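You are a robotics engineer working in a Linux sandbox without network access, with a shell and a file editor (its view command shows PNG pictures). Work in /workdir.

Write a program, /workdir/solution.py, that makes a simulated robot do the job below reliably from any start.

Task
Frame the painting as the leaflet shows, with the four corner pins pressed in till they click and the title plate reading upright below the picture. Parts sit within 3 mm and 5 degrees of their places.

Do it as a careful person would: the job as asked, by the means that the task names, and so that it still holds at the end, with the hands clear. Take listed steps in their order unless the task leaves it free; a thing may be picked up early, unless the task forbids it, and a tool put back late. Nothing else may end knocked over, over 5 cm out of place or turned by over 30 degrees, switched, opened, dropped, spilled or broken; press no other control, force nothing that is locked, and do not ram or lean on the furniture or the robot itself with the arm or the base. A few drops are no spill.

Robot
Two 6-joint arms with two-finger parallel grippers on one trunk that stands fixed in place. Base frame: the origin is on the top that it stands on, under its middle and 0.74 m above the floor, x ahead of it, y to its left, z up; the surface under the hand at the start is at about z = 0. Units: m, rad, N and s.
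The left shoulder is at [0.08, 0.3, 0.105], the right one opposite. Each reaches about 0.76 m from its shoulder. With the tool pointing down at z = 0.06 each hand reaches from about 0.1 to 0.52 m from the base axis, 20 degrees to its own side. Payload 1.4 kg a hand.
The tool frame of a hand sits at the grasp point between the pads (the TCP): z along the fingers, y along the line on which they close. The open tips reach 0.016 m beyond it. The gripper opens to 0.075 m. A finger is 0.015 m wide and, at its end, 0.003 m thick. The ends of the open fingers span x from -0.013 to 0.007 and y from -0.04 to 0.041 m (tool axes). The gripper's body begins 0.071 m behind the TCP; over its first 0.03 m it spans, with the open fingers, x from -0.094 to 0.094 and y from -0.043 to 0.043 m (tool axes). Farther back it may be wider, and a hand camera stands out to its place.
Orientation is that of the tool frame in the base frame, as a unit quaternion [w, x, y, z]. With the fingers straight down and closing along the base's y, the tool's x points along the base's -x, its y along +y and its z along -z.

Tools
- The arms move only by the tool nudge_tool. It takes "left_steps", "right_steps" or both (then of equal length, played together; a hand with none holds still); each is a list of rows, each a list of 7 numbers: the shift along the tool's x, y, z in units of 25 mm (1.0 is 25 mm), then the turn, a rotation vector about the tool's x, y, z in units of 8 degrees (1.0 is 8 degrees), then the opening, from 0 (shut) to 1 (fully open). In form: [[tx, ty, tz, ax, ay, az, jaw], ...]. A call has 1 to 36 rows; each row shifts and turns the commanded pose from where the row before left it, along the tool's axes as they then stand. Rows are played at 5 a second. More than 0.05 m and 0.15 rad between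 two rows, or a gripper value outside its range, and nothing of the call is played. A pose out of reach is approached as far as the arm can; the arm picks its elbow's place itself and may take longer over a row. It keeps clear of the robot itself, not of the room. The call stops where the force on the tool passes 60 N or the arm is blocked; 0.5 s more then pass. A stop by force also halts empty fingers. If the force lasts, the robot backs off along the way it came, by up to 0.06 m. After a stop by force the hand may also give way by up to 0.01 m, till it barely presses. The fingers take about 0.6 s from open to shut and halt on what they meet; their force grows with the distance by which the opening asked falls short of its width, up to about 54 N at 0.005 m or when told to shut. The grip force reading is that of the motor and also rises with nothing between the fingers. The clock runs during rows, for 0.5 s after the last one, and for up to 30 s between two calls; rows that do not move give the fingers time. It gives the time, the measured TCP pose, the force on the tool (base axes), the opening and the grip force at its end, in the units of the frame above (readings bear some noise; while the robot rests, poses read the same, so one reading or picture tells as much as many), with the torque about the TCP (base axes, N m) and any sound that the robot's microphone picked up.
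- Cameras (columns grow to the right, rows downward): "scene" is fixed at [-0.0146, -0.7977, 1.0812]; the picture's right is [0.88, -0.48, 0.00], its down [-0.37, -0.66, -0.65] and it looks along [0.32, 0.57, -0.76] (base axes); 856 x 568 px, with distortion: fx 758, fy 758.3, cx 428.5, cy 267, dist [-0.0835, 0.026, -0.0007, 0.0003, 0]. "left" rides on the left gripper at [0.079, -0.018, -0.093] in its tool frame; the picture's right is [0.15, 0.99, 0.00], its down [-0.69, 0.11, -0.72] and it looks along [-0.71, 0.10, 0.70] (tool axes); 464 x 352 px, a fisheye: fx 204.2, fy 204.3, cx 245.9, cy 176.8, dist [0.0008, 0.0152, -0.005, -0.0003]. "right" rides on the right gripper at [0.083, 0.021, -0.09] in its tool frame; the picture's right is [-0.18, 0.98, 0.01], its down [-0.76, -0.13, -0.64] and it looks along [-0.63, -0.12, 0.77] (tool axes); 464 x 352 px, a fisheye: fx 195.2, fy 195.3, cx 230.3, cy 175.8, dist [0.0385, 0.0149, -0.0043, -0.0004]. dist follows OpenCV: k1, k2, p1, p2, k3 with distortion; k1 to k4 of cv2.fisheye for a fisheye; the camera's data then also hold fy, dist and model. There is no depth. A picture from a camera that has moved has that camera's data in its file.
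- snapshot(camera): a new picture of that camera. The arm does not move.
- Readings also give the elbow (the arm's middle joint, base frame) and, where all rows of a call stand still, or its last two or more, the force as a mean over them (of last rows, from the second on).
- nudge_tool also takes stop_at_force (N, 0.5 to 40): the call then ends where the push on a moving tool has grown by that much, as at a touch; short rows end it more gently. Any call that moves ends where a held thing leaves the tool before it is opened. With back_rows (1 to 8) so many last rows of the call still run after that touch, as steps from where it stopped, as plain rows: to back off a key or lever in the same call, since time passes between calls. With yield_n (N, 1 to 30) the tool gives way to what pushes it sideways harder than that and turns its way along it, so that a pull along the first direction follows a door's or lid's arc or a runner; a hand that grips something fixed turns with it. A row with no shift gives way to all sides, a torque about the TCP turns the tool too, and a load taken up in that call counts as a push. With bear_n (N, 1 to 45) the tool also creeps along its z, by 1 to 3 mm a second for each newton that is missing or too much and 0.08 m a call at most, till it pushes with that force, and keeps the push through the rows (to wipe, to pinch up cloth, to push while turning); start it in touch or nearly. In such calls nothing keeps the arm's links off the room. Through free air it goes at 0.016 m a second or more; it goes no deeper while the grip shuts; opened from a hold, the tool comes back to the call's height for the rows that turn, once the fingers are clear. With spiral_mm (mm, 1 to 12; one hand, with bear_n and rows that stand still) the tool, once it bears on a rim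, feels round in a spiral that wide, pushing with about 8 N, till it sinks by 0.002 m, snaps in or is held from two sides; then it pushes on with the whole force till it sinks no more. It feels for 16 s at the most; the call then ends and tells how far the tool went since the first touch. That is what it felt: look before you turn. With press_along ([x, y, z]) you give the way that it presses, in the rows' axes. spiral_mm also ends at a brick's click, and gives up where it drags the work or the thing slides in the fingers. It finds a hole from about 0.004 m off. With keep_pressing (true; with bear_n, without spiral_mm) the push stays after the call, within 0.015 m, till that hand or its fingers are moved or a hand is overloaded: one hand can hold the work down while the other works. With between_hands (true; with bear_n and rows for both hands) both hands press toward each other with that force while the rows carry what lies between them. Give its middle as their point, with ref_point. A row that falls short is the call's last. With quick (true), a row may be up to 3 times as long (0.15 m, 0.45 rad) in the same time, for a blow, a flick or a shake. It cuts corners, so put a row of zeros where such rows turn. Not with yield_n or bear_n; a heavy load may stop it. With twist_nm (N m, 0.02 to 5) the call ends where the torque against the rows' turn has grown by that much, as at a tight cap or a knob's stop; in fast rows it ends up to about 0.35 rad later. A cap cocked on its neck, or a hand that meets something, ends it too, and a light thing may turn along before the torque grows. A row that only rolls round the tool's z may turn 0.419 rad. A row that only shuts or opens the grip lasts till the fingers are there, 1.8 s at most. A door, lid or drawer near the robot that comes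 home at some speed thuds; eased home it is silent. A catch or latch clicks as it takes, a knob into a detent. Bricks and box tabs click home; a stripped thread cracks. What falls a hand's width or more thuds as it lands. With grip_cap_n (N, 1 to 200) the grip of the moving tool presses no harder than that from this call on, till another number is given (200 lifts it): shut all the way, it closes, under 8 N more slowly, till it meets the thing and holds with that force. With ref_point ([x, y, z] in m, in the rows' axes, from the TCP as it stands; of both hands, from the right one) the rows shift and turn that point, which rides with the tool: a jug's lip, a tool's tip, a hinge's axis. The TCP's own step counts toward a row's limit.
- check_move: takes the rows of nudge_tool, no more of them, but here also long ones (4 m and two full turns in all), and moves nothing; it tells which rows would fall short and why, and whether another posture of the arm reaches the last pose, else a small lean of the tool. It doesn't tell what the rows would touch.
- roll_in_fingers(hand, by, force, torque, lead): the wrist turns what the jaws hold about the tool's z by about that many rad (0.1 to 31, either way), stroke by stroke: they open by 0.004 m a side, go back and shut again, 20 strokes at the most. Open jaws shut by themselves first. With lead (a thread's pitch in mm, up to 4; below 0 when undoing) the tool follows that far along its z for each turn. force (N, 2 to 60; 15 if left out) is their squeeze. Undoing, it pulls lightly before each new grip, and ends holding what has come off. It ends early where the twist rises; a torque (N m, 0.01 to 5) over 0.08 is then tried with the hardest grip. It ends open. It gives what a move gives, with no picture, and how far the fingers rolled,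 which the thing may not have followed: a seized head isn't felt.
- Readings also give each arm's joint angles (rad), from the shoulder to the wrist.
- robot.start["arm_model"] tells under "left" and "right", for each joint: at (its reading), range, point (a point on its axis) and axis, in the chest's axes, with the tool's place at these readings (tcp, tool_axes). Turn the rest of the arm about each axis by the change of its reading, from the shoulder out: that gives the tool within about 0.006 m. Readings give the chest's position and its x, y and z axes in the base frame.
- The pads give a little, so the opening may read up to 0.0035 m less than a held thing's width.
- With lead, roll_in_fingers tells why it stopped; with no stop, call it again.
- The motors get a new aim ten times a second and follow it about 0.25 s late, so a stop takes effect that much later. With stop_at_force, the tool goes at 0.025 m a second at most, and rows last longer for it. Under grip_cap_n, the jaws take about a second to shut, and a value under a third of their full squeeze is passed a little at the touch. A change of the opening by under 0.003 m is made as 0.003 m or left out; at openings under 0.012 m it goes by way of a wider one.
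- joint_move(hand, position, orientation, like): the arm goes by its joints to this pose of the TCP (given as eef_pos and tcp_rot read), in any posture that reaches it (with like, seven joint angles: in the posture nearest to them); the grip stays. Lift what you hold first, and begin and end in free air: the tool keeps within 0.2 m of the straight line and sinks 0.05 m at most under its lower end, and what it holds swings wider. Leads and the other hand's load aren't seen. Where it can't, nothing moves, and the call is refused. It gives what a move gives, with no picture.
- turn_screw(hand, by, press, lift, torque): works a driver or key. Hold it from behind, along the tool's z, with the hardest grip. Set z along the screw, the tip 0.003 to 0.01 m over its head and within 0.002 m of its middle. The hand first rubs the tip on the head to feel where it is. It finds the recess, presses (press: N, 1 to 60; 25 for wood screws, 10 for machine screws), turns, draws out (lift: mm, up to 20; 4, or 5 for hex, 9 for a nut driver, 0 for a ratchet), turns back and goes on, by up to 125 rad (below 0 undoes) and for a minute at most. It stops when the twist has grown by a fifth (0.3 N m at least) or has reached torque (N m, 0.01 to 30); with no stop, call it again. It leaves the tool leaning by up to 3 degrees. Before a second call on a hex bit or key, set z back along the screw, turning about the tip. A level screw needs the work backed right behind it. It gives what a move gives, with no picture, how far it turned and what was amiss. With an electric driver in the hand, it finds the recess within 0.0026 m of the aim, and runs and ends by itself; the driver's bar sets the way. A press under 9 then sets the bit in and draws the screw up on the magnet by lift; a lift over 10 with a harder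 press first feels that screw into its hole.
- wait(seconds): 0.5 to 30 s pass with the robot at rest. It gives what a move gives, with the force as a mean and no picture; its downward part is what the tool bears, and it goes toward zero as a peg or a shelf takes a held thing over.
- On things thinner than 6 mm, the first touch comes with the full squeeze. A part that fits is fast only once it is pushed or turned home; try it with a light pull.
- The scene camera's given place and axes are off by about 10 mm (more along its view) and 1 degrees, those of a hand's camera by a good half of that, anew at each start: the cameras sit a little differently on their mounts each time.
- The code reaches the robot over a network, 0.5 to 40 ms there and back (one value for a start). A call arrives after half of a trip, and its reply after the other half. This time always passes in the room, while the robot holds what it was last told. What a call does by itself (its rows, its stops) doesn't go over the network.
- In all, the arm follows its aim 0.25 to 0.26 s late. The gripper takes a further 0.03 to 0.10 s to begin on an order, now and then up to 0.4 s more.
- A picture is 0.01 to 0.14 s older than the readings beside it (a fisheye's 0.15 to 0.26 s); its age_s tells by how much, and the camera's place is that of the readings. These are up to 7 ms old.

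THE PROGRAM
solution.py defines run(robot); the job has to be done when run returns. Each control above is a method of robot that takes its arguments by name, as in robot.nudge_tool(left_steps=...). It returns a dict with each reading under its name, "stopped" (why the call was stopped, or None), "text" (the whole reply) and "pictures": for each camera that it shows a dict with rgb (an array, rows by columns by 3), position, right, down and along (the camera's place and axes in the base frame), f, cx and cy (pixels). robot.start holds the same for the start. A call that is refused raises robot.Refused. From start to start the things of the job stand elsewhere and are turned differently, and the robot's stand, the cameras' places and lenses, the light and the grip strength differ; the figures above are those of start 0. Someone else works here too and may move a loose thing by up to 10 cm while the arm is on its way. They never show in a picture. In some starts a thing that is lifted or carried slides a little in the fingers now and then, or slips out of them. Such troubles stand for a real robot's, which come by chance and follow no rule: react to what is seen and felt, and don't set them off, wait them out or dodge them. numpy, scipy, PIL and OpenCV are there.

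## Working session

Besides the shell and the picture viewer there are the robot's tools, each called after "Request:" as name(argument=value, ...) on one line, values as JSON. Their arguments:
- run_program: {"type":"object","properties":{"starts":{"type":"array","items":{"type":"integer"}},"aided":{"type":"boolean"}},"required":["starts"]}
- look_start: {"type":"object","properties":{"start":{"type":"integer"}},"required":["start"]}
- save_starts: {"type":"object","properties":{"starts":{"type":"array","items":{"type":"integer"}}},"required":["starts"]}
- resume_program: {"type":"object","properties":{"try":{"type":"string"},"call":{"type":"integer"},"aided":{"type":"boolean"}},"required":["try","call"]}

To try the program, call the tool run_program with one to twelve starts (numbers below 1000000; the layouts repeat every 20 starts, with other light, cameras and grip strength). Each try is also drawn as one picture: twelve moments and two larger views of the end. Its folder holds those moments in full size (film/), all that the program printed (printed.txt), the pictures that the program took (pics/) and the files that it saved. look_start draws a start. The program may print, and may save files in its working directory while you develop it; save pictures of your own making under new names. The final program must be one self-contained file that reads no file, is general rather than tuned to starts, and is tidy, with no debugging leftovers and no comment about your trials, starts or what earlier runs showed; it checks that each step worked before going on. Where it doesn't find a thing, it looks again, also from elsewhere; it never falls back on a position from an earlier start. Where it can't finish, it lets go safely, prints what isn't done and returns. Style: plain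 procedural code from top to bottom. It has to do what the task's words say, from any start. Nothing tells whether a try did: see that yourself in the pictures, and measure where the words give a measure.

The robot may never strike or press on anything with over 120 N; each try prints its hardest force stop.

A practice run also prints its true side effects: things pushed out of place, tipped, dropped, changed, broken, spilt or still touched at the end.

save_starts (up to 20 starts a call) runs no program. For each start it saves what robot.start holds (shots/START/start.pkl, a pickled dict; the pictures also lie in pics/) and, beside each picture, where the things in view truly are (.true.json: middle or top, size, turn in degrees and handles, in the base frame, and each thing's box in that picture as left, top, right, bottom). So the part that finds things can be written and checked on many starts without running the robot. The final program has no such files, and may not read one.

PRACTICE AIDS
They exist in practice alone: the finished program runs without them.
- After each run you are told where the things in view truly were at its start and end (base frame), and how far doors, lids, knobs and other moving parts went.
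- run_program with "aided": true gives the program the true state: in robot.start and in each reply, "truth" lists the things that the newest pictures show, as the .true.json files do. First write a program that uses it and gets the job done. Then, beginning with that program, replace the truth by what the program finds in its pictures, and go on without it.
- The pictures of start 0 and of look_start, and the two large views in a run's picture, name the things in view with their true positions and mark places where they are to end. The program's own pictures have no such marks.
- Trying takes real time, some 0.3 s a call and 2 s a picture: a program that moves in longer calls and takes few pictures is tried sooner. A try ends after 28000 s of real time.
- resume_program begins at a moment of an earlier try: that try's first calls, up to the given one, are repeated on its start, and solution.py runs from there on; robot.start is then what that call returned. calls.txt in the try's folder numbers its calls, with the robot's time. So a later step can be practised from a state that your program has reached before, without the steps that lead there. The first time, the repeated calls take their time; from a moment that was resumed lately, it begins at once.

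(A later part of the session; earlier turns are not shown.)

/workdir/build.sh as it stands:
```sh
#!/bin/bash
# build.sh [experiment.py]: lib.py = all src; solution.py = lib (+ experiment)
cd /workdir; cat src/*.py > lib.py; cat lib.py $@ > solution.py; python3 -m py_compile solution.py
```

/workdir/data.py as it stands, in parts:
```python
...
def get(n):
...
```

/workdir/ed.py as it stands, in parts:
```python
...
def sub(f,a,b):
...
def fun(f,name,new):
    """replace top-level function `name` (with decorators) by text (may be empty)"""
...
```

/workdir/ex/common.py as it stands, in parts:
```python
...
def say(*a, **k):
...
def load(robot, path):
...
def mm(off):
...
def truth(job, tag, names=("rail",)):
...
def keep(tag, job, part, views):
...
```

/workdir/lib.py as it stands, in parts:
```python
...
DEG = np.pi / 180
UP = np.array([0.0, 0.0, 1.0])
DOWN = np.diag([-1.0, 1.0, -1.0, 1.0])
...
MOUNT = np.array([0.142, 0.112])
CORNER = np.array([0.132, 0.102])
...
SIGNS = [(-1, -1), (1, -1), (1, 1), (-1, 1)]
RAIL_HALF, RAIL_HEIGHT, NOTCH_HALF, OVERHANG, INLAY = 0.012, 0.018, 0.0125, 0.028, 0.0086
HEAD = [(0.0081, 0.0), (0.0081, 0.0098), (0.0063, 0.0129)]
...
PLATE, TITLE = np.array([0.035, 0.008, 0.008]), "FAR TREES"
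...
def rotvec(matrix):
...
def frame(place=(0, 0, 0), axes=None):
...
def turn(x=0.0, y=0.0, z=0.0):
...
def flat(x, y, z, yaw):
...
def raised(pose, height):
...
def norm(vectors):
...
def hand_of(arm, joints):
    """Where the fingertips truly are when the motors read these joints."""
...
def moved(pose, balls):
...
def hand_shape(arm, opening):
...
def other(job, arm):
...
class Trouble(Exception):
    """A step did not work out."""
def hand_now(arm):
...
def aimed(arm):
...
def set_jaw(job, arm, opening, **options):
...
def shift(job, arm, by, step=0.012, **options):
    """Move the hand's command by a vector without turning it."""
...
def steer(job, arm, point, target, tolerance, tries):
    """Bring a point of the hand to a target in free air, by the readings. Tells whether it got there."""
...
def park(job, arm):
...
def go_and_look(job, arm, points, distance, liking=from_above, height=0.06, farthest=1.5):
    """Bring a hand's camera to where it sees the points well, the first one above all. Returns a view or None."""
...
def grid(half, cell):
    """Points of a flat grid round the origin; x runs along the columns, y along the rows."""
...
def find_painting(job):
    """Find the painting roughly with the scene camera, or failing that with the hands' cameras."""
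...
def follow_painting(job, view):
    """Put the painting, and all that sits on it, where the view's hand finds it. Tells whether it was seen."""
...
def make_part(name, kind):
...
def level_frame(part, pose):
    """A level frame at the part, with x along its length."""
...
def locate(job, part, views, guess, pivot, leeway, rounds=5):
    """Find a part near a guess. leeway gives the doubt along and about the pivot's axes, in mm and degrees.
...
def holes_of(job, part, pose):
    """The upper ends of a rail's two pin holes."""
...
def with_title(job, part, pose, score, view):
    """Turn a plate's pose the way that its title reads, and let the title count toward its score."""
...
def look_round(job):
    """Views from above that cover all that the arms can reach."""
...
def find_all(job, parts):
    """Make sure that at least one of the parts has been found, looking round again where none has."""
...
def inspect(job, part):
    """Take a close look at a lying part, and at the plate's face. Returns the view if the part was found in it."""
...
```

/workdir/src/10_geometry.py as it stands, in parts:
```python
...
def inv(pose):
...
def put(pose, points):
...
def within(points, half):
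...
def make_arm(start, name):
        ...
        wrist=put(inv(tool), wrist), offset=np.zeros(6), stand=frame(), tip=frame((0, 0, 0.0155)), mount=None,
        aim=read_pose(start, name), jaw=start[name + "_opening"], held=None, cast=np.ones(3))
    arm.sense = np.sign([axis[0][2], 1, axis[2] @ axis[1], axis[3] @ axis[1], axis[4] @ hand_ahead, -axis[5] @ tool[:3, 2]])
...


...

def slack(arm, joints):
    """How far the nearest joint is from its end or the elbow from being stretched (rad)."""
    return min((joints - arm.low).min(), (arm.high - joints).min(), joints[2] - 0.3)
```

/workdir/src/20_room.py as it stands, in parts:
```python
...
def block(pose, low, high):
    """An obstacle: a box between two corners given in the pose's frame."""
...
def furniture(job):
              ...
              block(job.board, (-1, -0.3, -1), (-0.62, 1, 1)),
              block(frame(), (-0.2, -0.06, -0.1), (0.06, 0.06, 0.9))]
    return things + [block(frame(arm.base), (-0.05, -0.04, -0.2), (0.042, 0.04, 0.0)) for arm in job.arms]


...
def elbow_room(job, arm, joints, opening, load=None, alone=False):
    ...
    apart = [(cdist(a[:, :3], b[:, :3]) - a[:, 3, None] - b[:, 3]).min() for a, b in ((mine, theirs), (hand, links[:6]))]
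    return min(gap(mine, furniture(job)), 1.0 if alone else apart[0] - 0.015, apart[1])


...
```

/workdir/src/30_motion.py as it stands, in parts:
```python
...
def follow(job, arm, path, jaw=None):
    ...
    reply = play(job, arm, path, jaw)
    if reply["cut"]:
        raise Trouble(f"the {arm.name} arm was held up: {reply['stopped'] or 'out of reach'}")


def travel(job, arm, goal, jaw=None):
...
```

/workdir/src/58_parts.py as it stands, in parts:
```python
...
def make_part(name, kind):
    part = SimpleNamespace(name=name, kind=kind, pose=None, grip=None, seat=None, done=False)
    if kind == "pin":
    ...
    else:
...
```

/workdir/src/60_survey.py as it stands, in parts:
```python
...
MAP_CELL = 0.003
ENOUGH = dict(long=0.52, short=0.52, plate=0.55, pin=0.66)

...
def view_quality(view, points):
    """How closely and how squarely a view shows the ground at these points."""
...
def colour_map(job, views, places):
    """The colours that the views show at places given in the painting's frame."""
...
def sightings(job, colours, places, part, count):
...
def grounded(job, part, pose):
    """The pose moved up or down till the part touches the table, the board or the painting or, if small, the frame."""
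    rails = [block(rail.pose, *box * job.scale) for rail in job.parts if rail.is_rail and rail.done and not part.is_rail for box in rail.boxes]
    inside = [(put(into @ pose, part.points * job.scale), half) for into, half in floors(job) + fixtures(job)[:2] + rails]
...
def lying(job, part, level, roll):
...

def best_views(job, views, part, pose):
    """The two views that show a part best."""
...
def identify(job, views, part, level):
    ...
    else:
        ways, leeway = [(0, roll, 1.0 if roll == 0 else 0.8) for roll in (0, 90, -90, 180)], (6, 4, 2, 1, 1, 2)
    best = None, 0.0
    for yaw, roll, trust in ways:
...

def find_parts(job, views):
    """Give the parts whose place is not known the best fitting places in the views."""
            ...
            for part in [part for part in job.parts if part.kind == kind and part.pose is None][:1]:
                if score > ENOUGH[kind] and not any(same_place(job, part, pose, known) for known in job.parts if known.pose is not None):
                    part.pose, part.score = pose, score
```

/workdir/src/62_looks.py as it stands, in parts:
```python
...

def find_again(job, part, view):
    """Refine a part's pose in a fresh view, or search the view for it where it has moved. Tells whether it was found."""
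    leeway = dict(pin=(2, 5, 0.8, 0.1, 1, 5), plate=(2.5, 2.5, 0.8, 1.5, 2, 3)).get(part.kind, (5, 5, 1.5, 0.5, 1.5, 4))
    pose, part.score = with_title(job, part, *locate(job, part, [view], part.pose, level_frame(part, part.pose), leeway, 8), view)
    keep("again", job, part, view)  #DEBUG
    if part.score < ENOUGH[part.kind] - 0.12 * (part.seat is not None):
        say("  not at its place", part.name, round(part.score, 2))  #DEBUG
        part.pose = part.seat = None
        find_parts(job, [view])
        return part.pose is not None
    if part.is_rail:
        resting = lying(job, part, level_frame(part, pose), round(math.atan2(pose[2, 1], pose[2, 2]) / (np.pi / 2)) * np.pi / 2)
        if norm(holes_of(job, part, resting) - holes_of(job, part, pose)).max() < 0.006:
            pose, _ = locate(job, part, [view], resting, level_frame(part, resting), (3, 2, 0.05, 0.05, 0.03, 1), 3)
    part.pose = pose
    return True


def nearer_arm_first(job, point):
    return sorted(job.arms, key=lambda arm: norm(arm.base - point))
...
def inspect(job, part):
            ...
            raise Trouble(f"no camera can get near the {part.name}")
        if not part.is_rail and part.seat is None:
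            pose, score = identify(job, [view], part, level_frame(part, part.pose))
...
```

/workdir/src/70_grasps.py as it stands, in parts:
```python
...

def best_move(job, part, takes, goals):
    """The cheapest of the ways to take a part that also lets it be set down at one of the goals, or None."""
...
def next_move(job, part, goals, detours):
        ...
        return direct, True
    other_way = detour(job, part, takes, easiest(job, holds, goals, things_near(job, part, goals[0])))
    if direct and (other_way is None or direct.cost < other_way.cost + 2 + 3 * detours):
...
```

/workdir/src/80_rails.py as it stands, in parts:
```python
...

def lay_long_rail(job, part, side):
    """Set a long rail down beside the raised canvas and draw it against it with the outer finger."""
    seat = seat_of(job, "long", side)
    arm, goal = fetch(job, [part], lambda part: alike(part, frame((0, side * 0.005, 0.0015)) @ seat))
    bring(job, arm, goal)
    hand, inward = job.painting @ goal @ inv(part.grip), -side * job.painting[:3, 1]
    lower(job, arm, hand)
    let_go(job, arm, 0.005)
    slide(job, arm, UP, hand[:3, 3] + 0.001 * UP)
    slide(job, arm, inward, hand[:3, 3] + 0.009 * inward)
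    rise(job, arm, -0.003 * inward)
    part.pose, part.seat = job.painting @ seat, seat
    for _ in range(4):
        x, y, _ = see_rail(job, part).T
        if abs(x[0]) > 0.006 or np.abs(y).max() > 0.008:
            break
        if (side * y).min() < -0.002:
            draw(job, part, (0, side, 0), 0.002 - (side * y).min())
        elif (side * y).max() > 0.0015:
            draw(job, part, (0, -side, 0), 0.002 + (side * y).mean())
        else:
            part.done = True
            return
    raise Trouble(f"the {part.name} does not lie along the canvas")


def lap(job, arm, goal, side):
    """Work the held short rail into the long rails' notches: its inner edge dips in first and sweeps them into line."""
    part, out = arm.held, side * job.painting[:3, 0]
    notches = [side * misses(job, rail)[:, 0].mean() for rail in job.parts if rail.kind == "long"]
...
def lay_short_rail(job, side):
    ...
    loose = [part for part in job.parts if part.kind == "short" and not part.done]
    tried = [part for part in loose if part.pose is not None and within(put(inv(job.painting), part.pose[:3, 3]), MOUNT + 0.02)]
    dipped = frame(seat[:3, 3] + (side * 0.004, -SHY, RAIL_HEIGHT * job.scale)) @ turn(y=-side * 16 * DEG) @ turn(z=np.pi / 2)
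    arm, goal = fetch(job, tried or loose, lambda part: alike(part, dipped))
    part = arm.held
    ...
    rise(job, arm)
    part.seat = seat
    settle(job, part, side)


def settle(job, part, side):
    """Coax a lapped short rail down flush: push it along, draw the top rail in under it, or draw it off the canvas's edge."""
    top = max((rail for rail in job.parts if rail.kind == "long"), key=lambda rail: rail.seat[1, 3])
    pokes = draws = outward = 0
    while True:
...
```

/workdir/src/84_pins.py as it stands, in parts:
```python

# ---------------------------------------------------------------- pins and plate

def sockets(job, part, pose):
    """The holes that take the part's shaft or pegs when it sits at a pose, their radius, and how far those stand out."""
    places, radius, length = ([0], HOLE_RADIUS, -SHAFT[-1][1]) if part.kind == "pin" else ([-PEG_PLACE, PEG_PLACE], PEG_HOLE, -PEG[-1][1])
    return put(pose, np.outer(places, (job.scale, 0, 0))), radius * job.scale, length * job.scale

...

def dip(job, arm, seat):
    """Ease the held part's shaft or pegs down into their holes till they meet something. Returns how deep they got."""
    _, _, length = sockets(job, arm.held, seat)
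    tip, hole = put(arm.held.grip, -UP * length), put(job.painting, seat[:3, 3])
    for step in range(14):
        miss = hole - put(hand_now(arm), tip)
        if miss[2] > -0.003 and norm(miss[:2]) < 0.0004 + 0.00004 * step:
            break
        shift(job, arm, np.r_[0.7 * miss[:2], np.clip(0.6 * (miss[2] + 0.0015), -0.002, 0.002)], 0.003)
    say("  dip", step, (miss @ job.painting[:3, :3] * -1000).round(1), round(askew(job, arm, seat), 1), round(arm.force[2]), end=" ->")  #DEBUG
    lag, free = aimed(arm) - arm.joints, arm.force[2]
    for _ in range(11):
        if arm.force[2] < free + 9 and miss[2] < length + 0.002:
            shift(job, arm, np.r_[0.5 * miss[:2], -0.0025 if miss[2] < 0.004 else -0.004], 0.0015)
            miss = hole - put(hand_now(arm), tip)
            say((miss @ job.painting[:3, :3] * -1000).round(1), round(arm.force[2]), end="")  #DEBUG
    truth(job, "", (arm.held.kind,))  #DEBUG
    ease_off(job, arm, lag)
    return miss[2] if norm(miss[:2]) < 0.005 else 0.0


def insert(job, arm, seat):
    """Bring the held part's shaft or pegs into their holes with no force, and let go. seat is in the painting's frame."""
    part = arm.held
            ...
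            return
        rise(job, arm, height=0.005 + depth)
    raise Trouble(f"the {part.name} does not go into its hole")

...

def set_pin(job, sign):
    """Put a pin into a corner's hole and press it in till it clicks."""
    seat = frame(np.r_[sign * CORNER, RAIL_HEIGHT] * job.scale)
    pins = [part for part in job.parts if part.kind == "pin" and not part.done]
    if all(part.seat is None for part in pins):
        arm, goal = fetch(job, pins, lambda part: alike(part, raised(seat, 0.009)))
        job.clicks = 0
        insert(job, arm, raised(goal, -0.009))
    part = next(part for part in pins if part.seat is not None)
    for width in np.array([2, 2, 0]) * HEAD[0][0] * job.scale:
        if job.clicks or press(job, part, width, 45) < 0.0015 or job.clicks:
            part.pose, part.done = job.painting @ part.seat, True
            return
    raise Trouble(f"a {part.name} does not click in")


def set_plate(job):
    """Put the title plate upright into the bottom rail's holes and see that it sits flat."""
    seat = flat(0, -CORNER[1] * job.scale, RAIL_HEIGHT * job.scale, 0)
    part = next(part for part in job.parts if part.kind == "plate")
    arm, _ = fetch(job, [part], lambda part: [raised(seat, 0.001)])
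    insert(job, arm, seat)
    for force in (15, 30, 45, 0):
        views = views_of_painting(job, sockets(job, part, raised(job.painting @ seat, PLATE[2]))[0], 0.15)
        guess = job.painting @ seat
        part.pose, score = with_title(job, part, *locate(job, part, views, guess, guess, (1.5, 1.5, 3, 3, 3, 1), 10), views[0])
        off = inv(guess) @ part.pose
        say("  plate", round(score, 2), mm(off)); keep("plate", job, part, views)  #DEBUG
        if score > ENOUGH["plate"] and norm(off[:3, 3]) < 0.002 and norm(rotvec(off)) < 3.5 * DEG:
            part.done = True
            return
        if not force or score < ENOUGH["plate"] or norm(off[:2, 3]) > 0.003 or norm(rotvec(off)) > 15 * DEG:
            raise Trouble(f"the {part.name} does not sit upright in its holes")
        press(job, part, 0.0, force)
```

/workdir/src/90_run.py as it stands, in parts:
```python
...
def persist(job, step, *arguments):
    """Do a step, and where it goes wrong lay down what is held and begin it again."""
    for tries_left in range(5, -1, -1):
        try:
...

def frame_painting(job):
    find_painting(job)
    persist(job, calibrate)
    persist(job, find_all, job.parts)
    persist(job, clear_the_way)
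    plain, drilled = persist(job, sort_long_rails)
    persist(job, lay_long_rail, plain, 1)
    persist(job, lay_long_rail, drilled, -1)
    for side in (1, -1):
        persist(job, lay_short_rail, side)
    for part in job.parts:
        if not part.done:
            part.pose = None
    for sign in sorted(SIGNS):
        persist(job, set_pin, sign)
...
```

```bash
cd /workdir && cat > t43.py <<'E'
from data import *
import re
o=pickle.load(open('runs/048_start2/o.pkl','rb'))
job,_=pickle.load(open(f'runs/045_start22/m431.pkl','rb')); R=job.arms[1]; R.offset=np.zeros(6); R.stand=frame()
bad=np.array(['short' in t for *_,t in o]); A=np.array([x[1] for x in o]);F=np.array([x[2] for x in o])
rad=[];radw=[]
for j,*_ in o:
    b=moved(hand_of(R,j),hand_shape(R,.075)); rad.append((norm(b[:,:2]-R.base[:2])-b[:,3])[b[:,2]-b[:,3]<.14].min(initial=1))
rad=np.array(rad)
for name,X in (('links',A),('foot',F),('min',np.minimum(A,F)),('rad',rad)):
    print(name,[(round(lo,3),int(bad[m].sum()),int(m.sum())) for lo in np.arange(-.005,.11,.01) for m in [(X>=lo)&(X<lo+.01)] if m.any()])
for (j,a,f,t),r in zip(o,rad):
    if 'short' in t and min(a,f)>.025: print(j,round(a,3),round(f,3),round(r,3),re.findall(r'short by (\S+) m and (\S+)',t))
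E
python3 t43.py
```

```text
links [(np.float64(-0.005), 17, 32), (np.float64(0.005), 20, 36), (np.float64(0.015), 15, 31), (np.float64(0.025), 6, 39), (np.float64(0.035), 0, 32), (np.float64(0.045), 3, 41), (np.float64(0.055), 1, 31), (np.float64(0.065), 0, 18)]
foot [(np.float64(-0.005), 7, 7), (np.float64(0.005), 12, 16), (np.float64(0.015), 17, 24), (np.float64(0.025), 13, 25), (np.float64(0.035), 8, 31), (np.float64(0.045), 3, 41), (np.float64(0.055), 1, 35), (np.float64(0.065), 0, 33), (np.float64(0.075), 0, 25), (np.float64(0.085), 0, 9), (np.float64(0.095), 0, 2), (np.float64(0.105), 0, 4)]
min [(np.float64(-0.005), 19, 34), (np.float64(0.005), 20, 38), (np.float64(0.015), 15, 30), (np.float64(0.025), 4, 36), (np.float64(0.035), 0, 34), (np.float64(0.045), 3, 41), (np.float64(0.055), 1, 32), (np.float64(0.065), 0, 15)]
rad [(np.float64(0.025), 2, 3), (np.float64(0.035), 12, 15), (np.float64(0.045), 15, 20), (np.float64(0.055), 12, 17), (np.float64(0.065), 9, 35), (np.float64(0.075), 6, 21), (np.float64(0.085), 4, 26), (np.float64(0.095), 0, 26), (np.float64(0.105), 1, 26)]
[ 1.898  0.061  2.015 -1.602 -0.116  0.674] 0.05 0.061 0.087 [('0.083', '0.593')]
[-1.011 -1.068  2.609 -2.182 -0.678 -1.123] 0.026 0.042 0.082 [('0.029', '0.192')]
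[ 1.434 -0.934  2.57  -2.147 -0.35   1.059] 0.028 0.03 0.069 [('0.007', '0.052')]
[ 1.915  0.061  1.704 -1.519 -0.408  0.431] 0.061 0.145 0.171 [('0.036', '0.227')]
[ 1.359 -0.405  2.416 -2.51  -0.681 -0.099] 0.035 0.029 0.079 [('0.019', '0.087')]
[ 1.783 -0.036  1.955 -1.571 -0.492 -0.734] 0.046 0.051 0.108 [('0.012', '0.052')]
[ 1.309 -0.238  2.237 -1.787 -0.11  -0.828] 0.029 0.042 0.072 [('0.024', '0.035')]
[-0.927 -0.011  2.028 -1.494 -0.357 -1.672] 0.048 0.048 0.085 [('0.014', '0.105')]
```

```bash
cd /workdir
cat > e1.py <<'E'
from ed import *
sub('20_room.py','block(frame(), (-0.2, -0.06, -0.1), (0.06, 0.06, 0.9))]','block(frame(), (-0.2, -0.085, -0.1), (0.085, 0.085, 0.9))]')
sub('20_room.py','(-0.05, -0.04, -0.2), (0.042, 0.04, 0.0))','(-0.085, -0.075, -0.2), (0.077, 0.075, 0.02))')
sub('20_room.py','apart[0] - 0.015, apart[1])','apart[0] - 0.015, apart[1] - 0.022)')
sub('10_geometry.py','held=None, cast=np.ones(3))','held=None, cast=np.ones(3), snags=[])')
fun('10_geometry.py','slack','''
def slack(arm, joints):
    """How far the nearest joint is from its end, the elbow from being stretched, or the arm from where it once got stuck (rad)."""
    return min((joints - arm.low).min(), (arm.high - joints).min(), joints[2] - 0.3, *(norm(joints - snag) - 0.2 for snag in arm.snags))
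''')
sub('30_motion.py','''    if reply["cut"]:
        raise''','''    if reply["cut"]:
        if not reply["stopped"]:
            arm.snags.append(path[-1])
        raise''')
sub('60_survey.py','''"""The pose moved up or down till the part touches the table, the board or the painting or, if small, the frame."""
    rails = [block(rail.pose, *box * job.scale) for rail in job.parts if rail.is_rail and rail.done and not part.is_rail for box in rail.boxes]''',
'''"""The pose moved up or down till the part touches the table, the board, the painting or the frame."""
    rails = [block(rail.pose, *box * job.scale) for rail in job.parts if rail.is_rail and rail.done for box in rail.boxes]''')
sub('60_survey.py','''def best_views(''','''def on_the_frame(job, part, pose):
    """Whether a rail at this pose would lie on the long rails, where it can come to rest at any slant."""
    return (part.kind == "short" and any(rail.done for rail in job.parts)
            and within(put(inv(job.painting), pose[:3, 3]), CORNER + OVERHANG))


def best_views(''')
sub('60_survey.py','''    else:
        ways, leeway = [(0, roll, 1.0 if''','''    elif on_the_frame(job, part, level):
        ways, leeway = [(0, roll, 1.0 - abs(roll) / 900) for roll in (0, 30, -30, 90, -90, 180)], (6, 4, 4, 10, 2, 2)
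    else:
        ways, leeway = [(0, roll, 1.0 if''')
fun('62_looks.py','find_again','''
def find_again(job, part, view):
    """Refine a part's pose in a fresh view, or search the view for it where it has moved. Tells whether it was found."""
    slanting = on_the_frame(job, part, part.pose)
    leeway = dict(pin=(2, 5, 0.8, 0.1, 1, 5), plate=(2.5, 2.5, 0.8, 1.5, 2, 3)).get(part.kind, (5, 5, 4, 10, 2, 2) if slanting else (5, 5, 1.5, 0.5, 1.5, 4))
    pose, part.score = with_title(job, part, *locate(job, part, [view], part.pose, level_frame(part, part.pose), leeway, 8), view)
    keep("again", job, part, view)  #DEBUG
    if part.score < ENOUGH[part.kind] - 0.12 * (part.seat is not None) or is_taken(job, part, pose):
        say("  not at its place", part.name, round(part.score, 2))  #DEBUG
        part.pose = part.seat = None
        find_parts(job, [view])
        return part.pose is not None
    if part.is_rail and not slanting:
        resting = lying(job, part, level_frame(part, pose), round(math.atan2(pose[2, 1], pose[2, 2]) / (np.pi / 2)) * np.pi / 2)
        if norm(holes_of(job, part, resting) - holes_of(job, part, pose)).max() < 0.006:
            pose, _ = locate(job, part, [view], resting, level_frame(part, resting), (3, 2, 0.05, 0.05, 0.03, 1), 3)
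    part.pose = pose
    return True
''')
sub('60_survey.py','''def find_parts(job, views):''','''def is_taken(job, part, pose):
    return any(same_place(job, part, pose, known) for known in job.parts if known is not part and known.pose is not None)


def find_parts(job, views):''')
sub('60_survey.py','''not any(same_place(job, part, pose, known) for known in job.parts if known.pose is not None):''','''not is_taken(job, part, pose):''')
sub('62_looks.py','''        if not part.is_rail and part.seat is None:''','''        if part.seat is None and (not part.is_rail or on_the_frame(job, part, part.pose)):''')
E
python3 e1.py; ./build.sh; cat >> data.py <<'E'
_K=K
def K(f):
    job,part,vs=_K(f)
    for a in job.arms: a.snags=[]
    return job,part,vs
E
cat > t44.py <<'E'
from data import *
import time
for n,ks in ((33,range(30,36)),(28,range(23,28))):
  for k in ks:
    job,part,vs=K(glob.glob(f'runs/045_start{n}/k{k:03d}*')[0])
    if k==ks[0]: first=inv(job.painting)@part.pose
    def d(p): 
        q=inv(job.painting)@p; return (put(q,part.middle*job.scale)*1000+(CORNER[0]*job.scale*1000,0,0)).round(0),round(math.atan2(p[2,1],p[2,2])/DEG),round(p[2,0]/DEG,1)
    t=time.time();p,s=identify(job,vs,part,level_frame(part,job.painting@first)); print(n,k,'ident',p is not None and d(p),round(s,2),round(time.time()-t,1),end=' | ')
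    part.pose=part.seat=None; find_parts(job,vs); print('find',part.pose is not None and (d(part.pose),round(part.score,2)))
E
python3 t44.py
```

```text
33 30 ident (array([ -2., -18.,  18.]), 33, np.float64(1.0)) 0.78 0.5 | find ((array([ -3., -16.,  20.]), 34, np.float64(0.0)), np.float64(0.76))
33 31 ident (array([ -3., -13.,  19.]), 31, np.float64(0.8)) 0.75 0.4 | find False
33 32 ident (array([ -3., -14.,  20.]), 32, np.float64(0.2)) 0.78 0.4 | find ((array([ -5., -43.,  27.]), 108, np.float64(-1.4)), np.float64(0.55))
33 33 ident (array([ -4., -15.,  21.]), 31, np.float64(0.1)) 0.83 0.4 | find ((array([ -4., -13.,  20.]), 31, np.float64(-1.1)), np.float64(0.8))
33 34 ident (array([ 1., -8., 13.]), 8, np.float64(1.0)) 0.65 0.4 | find ((array([270.,  36.,   7.]), 26, np.float64(-0.8)), np.float64(0.58))
33 35 ident False 0.0 0.0 | find False
28 23 ident (array([ 2., -7., 20.]), 25, np.float64(1.2)) 0.82 0.4 | find ((array([ 2., -7., 20.]), 25, np.float64(0.6)), np.float64(0.8))
28 24 ident (array([ 2., -8., 20.]), 26, np.float64(0.9)) 0.78 0.4 | find ((array([ 3.,  6., 15.]), 16, np.float64(-0.9)), np.float64(0.75))
28 25 ident (array([ 3., -5., 20.]), 26, np.float64(-0.6)) 0.83 0.4 | find ((array([ 3., -5., 20.]), 26, np.float64(-1.0)), np.float64(0.86))
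28 26 ident (array([ 2., -5., 20.]), 26, np.float64(-0.4)) 0.82 0.4 | find ((array([ 2., -5., 20.]), 26, np.float64(-0.1)), np.float64(0.79))
28 27 ident (array([ 3., -8., 20.]), 23, np.float64(0.6)) 0.8 0.4 | find ((array([ 3., -8., 20.]), 23, np.float64(0.2)), np.float64(0.77))
```

```bash
cd /workdir && cat > e2.py <<'E'
from ed import *
fun('70_grasps.py','best_move','''
def ways_to_set(job, part, holds, goals, things, worst=np.inf):
    """The holds that suit one of the goals; a rail that is set down at a slant must also be in reach once it is level."""
    options = easiest(job, holds, goals, things, worst)
    if part.is_rail:
        options = [(max(cost, strain(job, hold, rolled(part, goal)[0], [])), hold, goal) for cost, hold, goal in options]
    return [option for option in options if option[0] < worst]


def best_move(job, part, takes, goals):
    """The cheapest of the ways to take a part that also lets it be set down at one of the goals, or None."""
    move, things = None, things_near(job, part, goals[0])
    for cost, hold, start in takes:
        for more, _, goal in ways_to_set(job, part, [hold], goals, things, move.cost - cost if move else np.inf):
            move = SimpleNamespace(cost=cost + more, hold=hold, start=start, goal=goal)
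    return move
''')
sub('70_grasps.py','takes, easiest(job, holds, goals, things_near','takes, ways_to_set(job, part, holds, goals, things_near')
fun('72_handling.py','fetch','''
def handiest(job, parts, goals_for):
    """The part that is easiest to bring to one of its goals. Where all that are known are awkward, the others are looked for."""
    find_all(job, parts)
    for may_look in (True, False):
        known = [part for part in parts if part.pose is not None]
        costs = [handiness(job, part, goals_for(part)) + part.tries for part in known]
        if min(costs) < 20 or len(known) == len(parts) or not may_look:
            return known[np.argmin(costs)]
        find_parts(job, look_round(job))


def fetch(job, parts, goals_for):
    """Get one of the parts into a hand, held so that it can be put at one of its goals. Returns the arm and that goal.

    goals_for(part) lists the goals in the painting's frame. Where need be, the part is laid down and taken anew.
    """
    part, detours = None, 0
    for attempt in range(10):
        if attempt % 3 == 0 or part.pose is None:
            part = handiest(job, parts, goals_for)
        part.tries += 1
        if not inspect(job, part):
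            continue
        move, last = next_move(job, part, [job.painting @ goal for goal in goals_for(part)], detours)
        say("plan", part.name, put(inv(job.board), part.pose[:3, 3]).round(3), move and (round(move.cost, 1), last))  #DEBUG
        if move is None:
            jostle(job, part)
        elif take(job, part, move):
            if last:
                return move.hold.arm, inv(job.painting) @ move.goal
            lay_down(job, move.hold.arm, move.goal)
            detours += 1
    raise Trouble(f"the {parts[0].name} could not be picked up")
''')
sub('58_parts.py','seat=None, done=False)','seat=None, done=False, tries=0)')
fun('80_rails.py','lay_long_rail','''
def lay_long_rail(job, part, side):
    """Set a long rail down beside the raised canvas and draw it against it with the outer finger."""
    seat = seat_of(job, "long", side)
    arm, goal = fetch(job, [part], lambda part: alike(part, frame((0, side * 0.005, 0.0015)) @ seat))
    bring(job, arm, goal)
    hand, inward = job.painting @ goal @ inv(part.grip), -side * job.painting[:3, 1]
    lower(job, arm, hand)
    let_go(job, arm, 0.005)
    part.pose, part.seat = job.painting @ seat, seat
    slide(job, arm, UP, hand[:3, 3] + 0.001 * UP)
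    slide(job, arm, inward, hand[:3, 3] + 0.009 * inward)
    rise(job, arm, -0.003 * inward)


def line_up(job, part, side):
    """Check that a laid long rail lies along the canvas, and draw it there where it is a little off."""
    for _ in range(4):
        x, y, _ = see_rail(job, part).T
        if abs(x[0]) > 0.007 or np.abs(y).max() > 0.008:
            break
        if (side * y).min() < -0.002:
            draw(job, part, (0, side, 0), 0.002 - (side * y).min())
        elif (side * y).max() > 0.0015:
            draw(job, part, (0, -side, 0), 0.002 + (side * y).mean())
        else:
            return
    raise Trouble(f"the {part.name} does not lie along the canvas")
''')
sub('80_rails.py','''    part.seat = seat
    settle(job, part, side)
''','''    part.seat = seat
    return part
''')
sub('80_rails.py','''    tried = [part for part in loose if part.pose is not None and within(put(inv(job.painting), part.pose[:3, 3]), MOUNT + 0.02)]
''','')
sub('80_rails.py','tried or loose','loose')
sub('80_rails.py','''            part.done = True
            return
        if z.mean() > 0.0105''','''            for rail, place in ((bottom, x[0]), (top, x[1])):
                rail.pose = frame(job.painting[:3, 0] * (place - misses(job, rail)[0, 0])) @ rail.pose
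            return
        if z.mean() > 0.0105''')
sub('80_rails.py','''def settle(job, part, side):''','''def settle(job, part, side, top, bottom):''')
sub('80_rails.py','''    top = max((rail for rail in job.parts if rail.kind == "long"), key=lambda rail: rail.seat[1, 3])
''','')
open('src/80_rails.py','a').write('''

def build_frame(job, top, bottom):
    """Lay the long rails, then the short ones. Rails that were laid before are checked, and done again where they have shifted."""
    short_rails = [part for part in job.parts if part.kind == "short"]
    for part in short_rails:
        if not (part.done and top.done and bottom.done):
            part.seat, part.done = None, False
    for part, side in ((top, 1), (bottom, -1)):
        clear_the_way(job)
        if not part.done:
            lay_long_rail(job, part, side)
        part.done = False
        line_up(job, part, side)
        part.done = True
    for side in (1, -1):
        clear_the_way(job)
        part = next((part for part in short_rails if part.done and side * part.seat[0, 3] > 0), None) or lay_short_rail(job, side)
        part.done = False
        settle(job, part, side, top, bottom)
        part.done = True
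''')
fun('90_run.py','frame_painting','''
def frame_painting(job):
    find_painting(job)
    persist(job, calibrate)
    persist(job, find_all, job.parts)
    persist(job, clear_the_way)
    persist(job, build_frame, *persist(job, sort_long_rails))
    for part in job.parts:
        if not part.done:
            part.pose = None
    for sign in sorted(SIGNS):
        persist(job, set_pin, sign)
    persist(job, set_plate)
''')
sub('90_run.py','range(5, -1, -1)','range(8, -1, -1)')
fun('84_pins.py','dip','''
def dip(job, arm, seat):
    """Ease the held part's shaft or pegs down into their holes till they meet something. Returns how deep they got."""
    _, _, length = sockets(job, arm.held, seat)
    tip, hole = put(arm.held.grip, -UP * length), put(job.painting, seat[:3, 3])
    for step in range(14):
        miss = hole - put(hand_now(arm), tip)
        if miss[2] > -0.003 and norm(miss[:2]) < 0.0004 + 0.00004 * step:
            break
        shift(job, arm, np.r_[0.7 * miss[:2], np.clip(0.6 * (miss[2] + 0.002), -0.002, 0.002)], 0.003)
    say("  dip", step, (miss @ job.painting[:3, :3] * -1000).round(1), round(askew(job, arm, seat), 1), round(arm.force[2]), end=" ->")  #DEBUG
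    lag, free, depth = aimed(arm) - arm.joints, arm.force[2], 0.0
    for _ in range(9):
        shift(job, arm, np.r_[0.5 * miss[:2], -0.0025 if depth < 0.004 else -0.004], 0.0015)
        miss = hole - put(hand_now(arm), tip)
        say((miss @ job.painting[:3, :3] * -1000).round(1), round(arm.force[2]), end="")  #DEBUG
        depth = max(depth, miss[2])
        if norm(miss[:2]) > 0.0035 or arm.force[2] > free + 9 or depth > min(length + 0.002, 0.011):
            break
    truth(job, "", (arm.held.kind,))  #DEBUG
    ease_off(job, arm, lag)
    return depth
''')
sub('84_pins.py','''        rise(job, arm, height=0.005 + depth)
''','''        shift(job, arm, UP * (0.01 + depth), 0.004)
        steer(job, arm, part.grip[:3, 3], poised[:3, 3], 0.003, 3)
''')
E
python3 e2.py; ./build.sh; grep -n "press" runs/041_start4/out.txt | cut -c1-330; grep -n -A3 "plate" runs/041_start4/out.txt | tail -12 | cut -c1-420
```

```text
10:  press left [ 0.  0. -1.] 0.0147[-0.  1. -2.] 7[-1.  0. -4.] 17[-1.  0. -6.] 23[-2. -2. -9.] 26[ -2.  -2. -12.] 26   ! 790 {'heard': 'snap'} None
25:  press left [ 0.  0. -1.] 0.015[ 0. -0. -2.] 8[-0. -0. -3.] 12[ 1. -0. -4.] 18[ 1. -0. -5.] 22[ 1. -2. -7.] 26[  1.  -2. -10.] 26[  1.  -3. -12.] 29[  1.  -3. -13.] 34[  1.  -2. -14.] 38[  2.  -3. -15.] 44[  1.  -2. -16.] 46   T  paint [ 0. -2. -1.] drill [1. 0. 9.] y0 t0 | long  [0. 2. 9.] y0 t0 | short [0. 2. 9.] y0 t0 | s
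26:  press left [ 0.  0. -1.] 0.0[-2.  3. -1.] 3[-2.  4. -3.] 8[-2.  4. -4.] 12[ -3.   0. -10.] 6[ -4.  -0. -11.] 13[ -5.  -0. -12.] 16[ -6.  -1. -13.] 20[ -6.  -1. -14.] 22[ -8.  -1. -15.] 26[ -7.  -3. -19.] 26   ! 887 {'heard': 'snap'} None
29:plan title plate [-0.364  0.087 -0.002] (2.8, True)
30:take title plate left score 0.99 [-2.56  0.05  0.88] [-8.27 -2.13  1.58] cost 2.8 [ 0.17  0.14 -0.98]
31-  opening 0.0138 0.0151 [ 0.84 -0.81  0.05] [0.76 0.57 0.09]
32-  in hand 0.9 [ 1.22 -0.03 -3.46] [0.02 4.09 0.9 ] 0.0138
33-    view left True [] [-8. -2. 10.]  sight 0.0 [ 0.69  1.49 18.83] [ 0.22 -0.59 -0.22] change [-0.  0. -0.] [-0.  0. -0.]
--
37:  plate 0.86 [1.19 0.22 0.25] [-0.93  0.27  0.01]
38-=== MARK end call 926 t 1525.2 real 345
```

```bash
cd /workdir && cat > e3.py <<'E'
from ed import *
fun('84_pins.py','press','''
def press(job, part, width, height, force):
    """Press a part down in its seat till it clicks or up to a force. The fingertips start at a height over the seat; returns their last.

    With a width it is gripped, across the way that it was last gripped, which sets it straight; else shut fingertips push on its top.
    """
    def spot():
        return job.painting @ frame(np.r_[put(inv(job.painting) @ part.pose, part.middle)[:2], part.seat[2, 3] + height])

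    hands = [turn(z=yaw * DEG) @ turn(y=lean * DEG) @ DOWN @ frame((width / 10, 0, 0)) for yaw, lean in product(range(0, 360, 15), range(-35, 36, 5))]
    holds = [SimpleNamespace(arm=arm, hand=hand, width=width, cost=6 * norm(hand[:2, 2]) + 2 * abs(hand[:3, 1] @ part.squared))
             for arm, hand in product(job.arms, hands)]
    options = easiest(job, holds, [spot()], things_near(job, part, part.pose))
    if not options:
        raise Trouble(f"no hand can press on the {part.name}")
    arm, hand = options[0][1].arm, options[0][1].hand
    view = hover(job, arm, spot() @ hand, 0.05)
    follow_painting(job, view)
    pose, score = locate(job, part, [view], part.pose, job.painting @ part.seat, (0.4, 0.4, 3, 5, 5, 0.5), 10)
    keep("press", job, part, view)  #DEBUG
    part.pose, part.squared = pose if score > 0.45 else part.pose, hand[:3, 1]
    hand = spot() @ hand
    set_jaw(job, arm, 2.2 * width)
    lower(job, arm, hand)
    lag, clicks = aimed(arm) - arm.joints, job.clicks
    set_jaw(job, arm, 0.0)
    there = abs(arm.opening - width) < 0.004
    say("  press", arm.name, round(score, 2), mm(inv(job.painting @ frame(part.seat[:3, 3])) @ pose), hand[:3, 2].round(2), round(height, 4), arm.opening, end="")  #DEBUG
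    for _ in range(22):
        if there and job.clicks == clicks and arm.force[2] < force:
            shift(job, arm, np.r_[0.4 * (hand - hand_now(arm))[:2, 3], -0.004], 0.002)
            say(((hand_now(arm) - hand)[:3, 3] @ job.painting[:3, :3] * 1000).round().astype(int), round(arm.force[2]), end="")  #DEBUG
    height += (hand_now(arm) - hand)[2, 3] + FLEX * arm.force[2]
    ease_off(job, arm, lag)
    set_jaw(job, arm, 1.8 * width)
    rise(job, arm)
    truth(job, "", (part.kind,))  #DEBUG
    return height


def check_seat(job, part):
    """Look from two sides how a part sits in its holes. Returns its pose in its seat's frame, or None where it is not there."""
    views = views_of_painting(job, sockets(job, part, raised(job.painting @ part.seat, 0.008))[0], 0.15)
    seat = job.painting @ part.seat
    fits = [with_title(job, part, *locate(job, part, views, raised(seat, height), seat, (1.5, 1.5, 3, 3, 3, 1), 10), views[0])
            for height in np.arange(0, sockets(job, part, seat)[2] - 0.002, 0.006)]
    part.pose, score = max(fits, key=lambda found: found[1])
    say("  seat", part.name, round(score, 2), mm(inv(seat) @ part.pose)); keep("seat", job, part, views)  #DEBUG
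    return inv(seat) @ part.pose if score > 0.5 else None
''')
sub('84_pins.py','''pins and plate

''','''pins and plate

FLEX = 0.0002  # how far the readings run ahead of a pressing hand, m/N


''')
fun('84_pins.py','set_pin','''
def set_pin(job, sign):
    """Put a pin into a corner's hole and press it in till it clicks."""
    seat = frame(np.r_[sign * CORNER, RAIL_HEIGHT] * job.scale)
    pins = [part for part in job.parts if part.kind == "pin" and not part.done]
    if all(part.seat is None for part in pins):
        arm, goal = fetch(job, pins, lambda part: alike(part, raised(seat, 0.009)))
        job.clicks = 0
        insert(job, arm, raised(goal, -0.009))
    part = next(part for part in pins if part.seat is not None)
    part.pose, height = job.painting @ raised(seat, 0.009), 0.0105
    for attempt in range(5):
        if not job.clicks:
            height = max(press(job, part, 2 * HEAD[0][0] * job.scale, height, 45), 0.004)
        off = frame() if job.clicks else check_seat(job, part)
        if off is None:
            part.pose = part.seat = None
            raise Trouble(f"a {part.name} is not in its hole")
        if job.clicks or attempt > 1 and off[2, 3] < 0.0012:
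            part.pose, part.done = job.painting @ seat, True
            return
    raise Trouble(f"a {part.name} does not click in")
''')
fun('84_pins.py','set_plate','''
def set_plate(job):
    """Put the title plate upright into the bottom rail's holes and see that it sits flat."""
    seat = flat(0, -CORNER[1] * job.scale, RAIL_HEIGHT * job.scale, 0)
    part = next(part for part in job.parts if part.kind == "plate")
    arm, _ = fetch(job, [part], lambda part: [raised(seat, 0.001)])
    insert(job, arm, seat)
    for force in (15, 30, 45, 0):
        off = check_seat(job, part)
        if off is not None and norm(off[:3, 3]) < 0.0022 and off[2, 3] < 0.0012 and norm(rotvec(off)) < 3.5 * DEG:
            part.done = True
            return
        if not force or off is None or norm(off[:2, 3]) > 0.003 or norm(rotvec(off)) > 15 * DEG:
            part.seat = None
            raise Trouble(f"the {part.name} does not sit upright in its holes")
        press(job, part, 0.0, off[2, 3] + PLATE[2] + 0.004, force)
''')
# looks
sub('62_looks.py','''def find_again(job, part, view):''','''def find_again(job, part, view, any_way_up=False):''')
sub('62_looks.py','''    keep("again", job, part, view)  #DEBUG
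''','''    if any_way_up and (slanting or not part.is_rail):
        pose, part.score = max((pose, 0.9 * part.score), identify(job, [view], part, level_frame(part, part.pose)), key=lambda found: found[1])
    keep("again", job, part, view)  #DEBUG
''')
sub('62_looks.py','''        if part.seat is None and (not part.is_rail or on_the_frame(job, part, part.pose)):
            pose, score = identify(job, [view], part, level_frame(part, part.pose))
            part.pose = pose if score > ENOUGH[part.kind] else part.pose
        if not find_again(job, part, view):''','''        if not find_again(job, part, view, True):''')
fun('60_survey.py','look_round','''
def look_round(job, arms, patches):
    """Views from above of patches of ground, each on the arm's own side of the board."""
    views = []
    for arm in arms:
        park(job, other(job, arm))
        for x, y in patches:
            patch = put(job.board, grid((0.14, 0.14), 0.028).reshape(-1, 3) + (-arm.side * x, y, 0.0))
            covered = sum((view_quality(view, patch) for view in views), job.dice.uniform(size=len(patch)))
            view = go_and_look(job, arm, np.vstack([patch.mean(0), patch[np.argsort(covered)[:50]]]), 0.25, height=0.09)
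            views += [view] if view else []
    return views
''')
sub('60_survey.py','''ENOUGH = dict(''','''NEAR = [(0.17, -0.14), (0.2, 0.08), (0.38, 0.1), (0.38, -0.12), (0.28, 0.0)]
FAR = [(0.1, 0.12), (0.3, 0.24), (0.52, 0.18), (0.62, -0.05), (0.6, -0.3), (0.45, -0.42), (0.15, -0.3)]
ENOUGH = dict(''')
fun('60_survey.py','find_all','''
def find_all(job, parts, rounds=4):
    """Look round, ever more widely, till all the parts are found. One of them will do in the end."""
    missing = [part for part in parts if part.pose is None]
    sides = job.arms[1:] if all(part.kind == "pin" for part in missing) else job.arms[::-1]
    for arms, patches in [(sides, NEAR), (sides, FAR), (job.arms, NEAR), (job.arms, FAR)][:rounds]:
        if any(part.pose is None for part in parts):
            find_parts(job, look_round(job, arms, patches), missing)
    if all(part.pose is None for part in parts):
        raise Trouble(f"the {parts[0].name} was not found")
''')
fun('60_survey.py','find_parts','''
def find_parts(job, views, parts):
    """Give those of the parts whose place is not known the best fitting places in the views."""
    places = grid((0.7, 0.5), MAP_CELL) + (0.21, -0.08, 0)
    colours = colour_map(job, views, places) if views else None
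    for kinds, count in ((("long", "short"), 6), (("plate",), 3), (("pin",), 10)):
        options = []
        for kind in kinds:
            for part in [part for part in parts if part.kind == kind and part.pose is None and views][:1]:
                options += [identify(job, views, part, level) + (kind,) for level in sightings(job, colours, places, part, count)]
        for pose, score, kind in sorted(options, key=lambda option: -option[1]):
            for part in [part for part in parts if part.kind == kind and part.pose is None][:1]:
                if score > ENOUGH[kind] and not is_taken(job, part, pose):
                    part.pose, part.score = pose, score
''')
sub('62_looks.py','find_parts(job, [view])','find_parts(job, [view], [part])')
fun('72_handling.py','handiest','''
def handiest(job, parts, goals_for):
    """The part that is easiest to bring to one of its goals. Where all that are known are awkward, the others are looked for."""
    for looked in (False, True):
        known = [part for part in parts if part.pose is not None]
        costs = [handiness(job, part, goals_for(part)) + part.tries for part in known]
        if looked or min(costs, default=99) < 20:
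            return known[np.argmin(costs)]
        find_all(job, parts)
''')
sub('80_rails.py','''    for side in (1, -1):
        clear_the_way(job)
''','''    if not any(part.done for part in short_rails):
        find_pins_anew(job)
    for side in (1, -1):
        clear_the_way(job)
''')
sub('80_rails.py','''def build_frame(''','''def find_pins_anew(job):
    """The pins roll when the board is jogged."""
    pins = [part for part in job.parts if part.kind == "pin"]
    for part in pins:
        part.pose = None
    find_all(job, pins, 2)


def build_frame(''')
fun('90_run.py','frame_painting','''
def frame_painting(job):
    find_painting(job)
    persist(job, calibrate)
    persist(job, find_all, job.parts, 1)
    persist(job, clear_the_way)
    persist(job, build_frame, *persist(job, sort_long_rails))
    for sign in sorted(SIGNS):
        persist(job, set_pin, sign)
    persist(job, set_plate)
''')
E
python3 e3.py; ./build.sh; cat t21.py par.sh
```

```text
from data import *
import sys,time
for n in map(int,sys.argv[1:]):
    job,sv,t0,t1=get(n);t=time.time();out=f'{n}:'
    job.parts=[make_part(k,k) for k in 'long long long short short short plate pin pin pin pin pin'.split()]
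    find_parts(job,sv)
    for i,p in enumerate(job.parts):
        extra=i in (2,5,11)
        if p.pose is None: out+='' if extra else f' [{p.kind} NONE]';continue
        if extra: out+=f'({p.score:.2f})';continue
        c=put(p.pose,(p.points.min(0)+p.points.max(0))/2*job.scale);sc=p.score
        T=[t for t in t1+t0 if p.kind in t['name'].replace('drilled','long')];tt=min(T,key=lambda t:norm(c-t['centre']))
        e=(c-tt['centre'])*1e3;tilt=np.arccos(p.pose[2,2])/DEG
        bad=norm(e-[1,0,1])>9 or (abs(tilt-tt['tilt'])>15 and p.kind!='plate')
        out+=f" [{p.kind} {sc:.2f} e{e.round(0)} tilt {tilt:.0f}/{tt['tilt']}]" if bad else f' {p.kind[:2]}{sc*100:.0f}'
    print(out,f'{time.time()-t:.0f}s',flush=True)
    pickle.dump(job.parts,open(f'v/parts{n}.pkl','wb'))
export OMP_NUM_THREADS=1 OPENBLAS_NUM_THREADS=1; python3 $1 $(seq 0 10) > v/o1 2>&1 & python3 $1 $(seq 11 20) > v/o2 2>&1; wait; cat v/o1 v/o2Traceback (most recent call last):
  File "/workdir/e3.py", line 127, in <module>
    fun('60_survey.py','find_all','''
    ~~~^^^^^^^^^^^^^^^^^^^^^^^^^^^^^^
    def find_all(job, parts, rounds=4):
    ^^^^^^^^^^^^^^^^^^^^^^^^^^^^^^^^^^^
    ...<7 lines>...
            raise Trouble(f"the {parts[0].name} was not found")
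            ^^^^^^^^^^^^^^^^^^^^^^^^^^^^^^^^^^^^^^^^^^^^^^^^^^^
    ''')
    ^^^^
  File "/workdir/ed.py", line 7, in fun
    m=re.search(r'^(@\w+\n)?def '+name+r'\(.*?(?=^\S|\Z)',s,re.S|re.M); assert m,(f,name)
                                                                               ^
AssertionError: ('src/60_survey.py', 'find_all')
```

```bash
cd /workdir && python3 - <<'E'
s=open('e3.py').read(); s="from ed import *\n"+s[s.index("fun('60_survey.py','find_all'"):].replace("fun('60_survey.py','find_all'","fun('62_looks.py','find_all'"); exec(s)
E
./build.sh; sed -i 's/find_parts(job,sv)/job.board=job.painting;find_parts(job,sv,job.parts)/' t21.py; bash par.sh t21.py
```

```text
0: lo84 lo77 sh76 sh73 pl94 pi86 pi86 pi83 pi74 14s
1: lo82 lo66 sh86 sh83 pl88 pi92 pi91 pi90 pi77 14s
2: lo80 lo78 sh82 sh73 pl71 pi89 pi88 pi87 pi86 16s
3: lo74 [long NONE] sh92 sh86(0.70) pl89 pi90 pi89 pi87 pi85 14s
4: lo84 lo82 sh80 sh77 pl102 pi92 pi91 pi90 pi77 15s
5: lo76 lo69 sh82 sh81 pl75 pi91 pi91 pi91 pi91 16s
6: lo82 lo74 sh91 sh87 pl85 pi90 pi88 pi86 pi85 15s
7: lo87 lo84 sh79 sh77 pl105 pi92 pi90 pi88 pi87 14s
8: lo82 lo71 sh76 sh70 pl86 pi91 pi88 pi88 pi75 15s
9: lo76 lo72 sh80 sh80 pl84 pi91 pi90 pi89 pi83 14s
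10: lo69 lo64 sh88 sh83 pl85 pi90 pi90 pi86 [pin NONE] 13s
11: lo74 lo73 sh76 [short NONE] pl89 pi83 pi82 pi78 pi76 16s
12: lo87 lo83 sh92 sh81 pl106 pi92 pi92 pi91 pi88 16s
13: lo81 lo74 sh84 sh81 pl89 pi91 pi91 pi90 pi86 15s
14: lo79 lo79 sh71 sh63 pl84 pi82 pi82 pi81 [pin NONE] 17s
15: lo73 [long 0.67 e[ 7.  6. -2.] tilt 178/0] sh81 sh73 pl83 pi91 pi89 pi88 pi86 16s
16: lo81 lo81 sh74 sh71 pl96 pi91 pi89 pi86 pi82 14s
17: lo84 lo75 sh85 sh77 pl97 pi90 pi90 pi90 pi89 16s
18: lo87 lo81 sh83 sh82 pl72 pi89 pi87 pi86 pi85 14s
19: lo84 lo79 sh82 sh65 pl83 pi89 pi86 pi86 pi80 15s
20: lo83 lo75 sh88 sh63 pl93 pi91 pi85 pi77 [pin 0.70 e[  2. -14.   0.] tilt 90/90] 15s
```

```bash
cd /workdir && cat > t45.py <<'E'
from data import *
import sys
ims=[]
for n,kind in ((10,'pin'),(11,'short'),(14,'pin')):
    job,sv,t0,t1=get(n); job.board=job.painting; job.parts=[make_part(kind,kind)]; part=job.parts[0]
    places = grid((0.7, 0.5), MAP_CELL) + (0.21, -0.08, 0); c=colour_map(job,sv,places)
    im=np.uint8(np.clip(np.exp(c)-10,0,255)/255.*255)[...,::-1].copy(); im=np.uint8(255*(im/255)**.6)
    def px(p): return tuple(np.int32((put(inv(job.board),p)[:2]-places[0,0,:2])/MAP_CELL).tolist())
    o=[]
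    for l in sightings(job,c,places,part,10 if kind=='pin' else 6):
        p,s=identify(job,sv,part,l); cv2.circle(im,px(l[:3,3]),7,(0,255,0) if s>ENOUGH[kind] else (0,0,255),1); o.append(round(s,2))
    for t in t1:
        if kind in t['name']: cv2.circle(im,px(t['centre']),11,(255,255,0),1)
    print(n,np.array(o)); ims.append(im[::-1])
cv2.imwrite('v/a.png',np.hstack(ims))
E
python3 t45.py
```

```text
10 [0.9  0.86 0.56 0.9  0.49 0.45 0.54 0.27 0.42 0.56]
11 [0.76 0.67 0.65 0.31 0.3  0.28]
14 [0.56 0.82 0.61 0.81 0.82 0.4  0.49 0.46 0.46 0.26]
```

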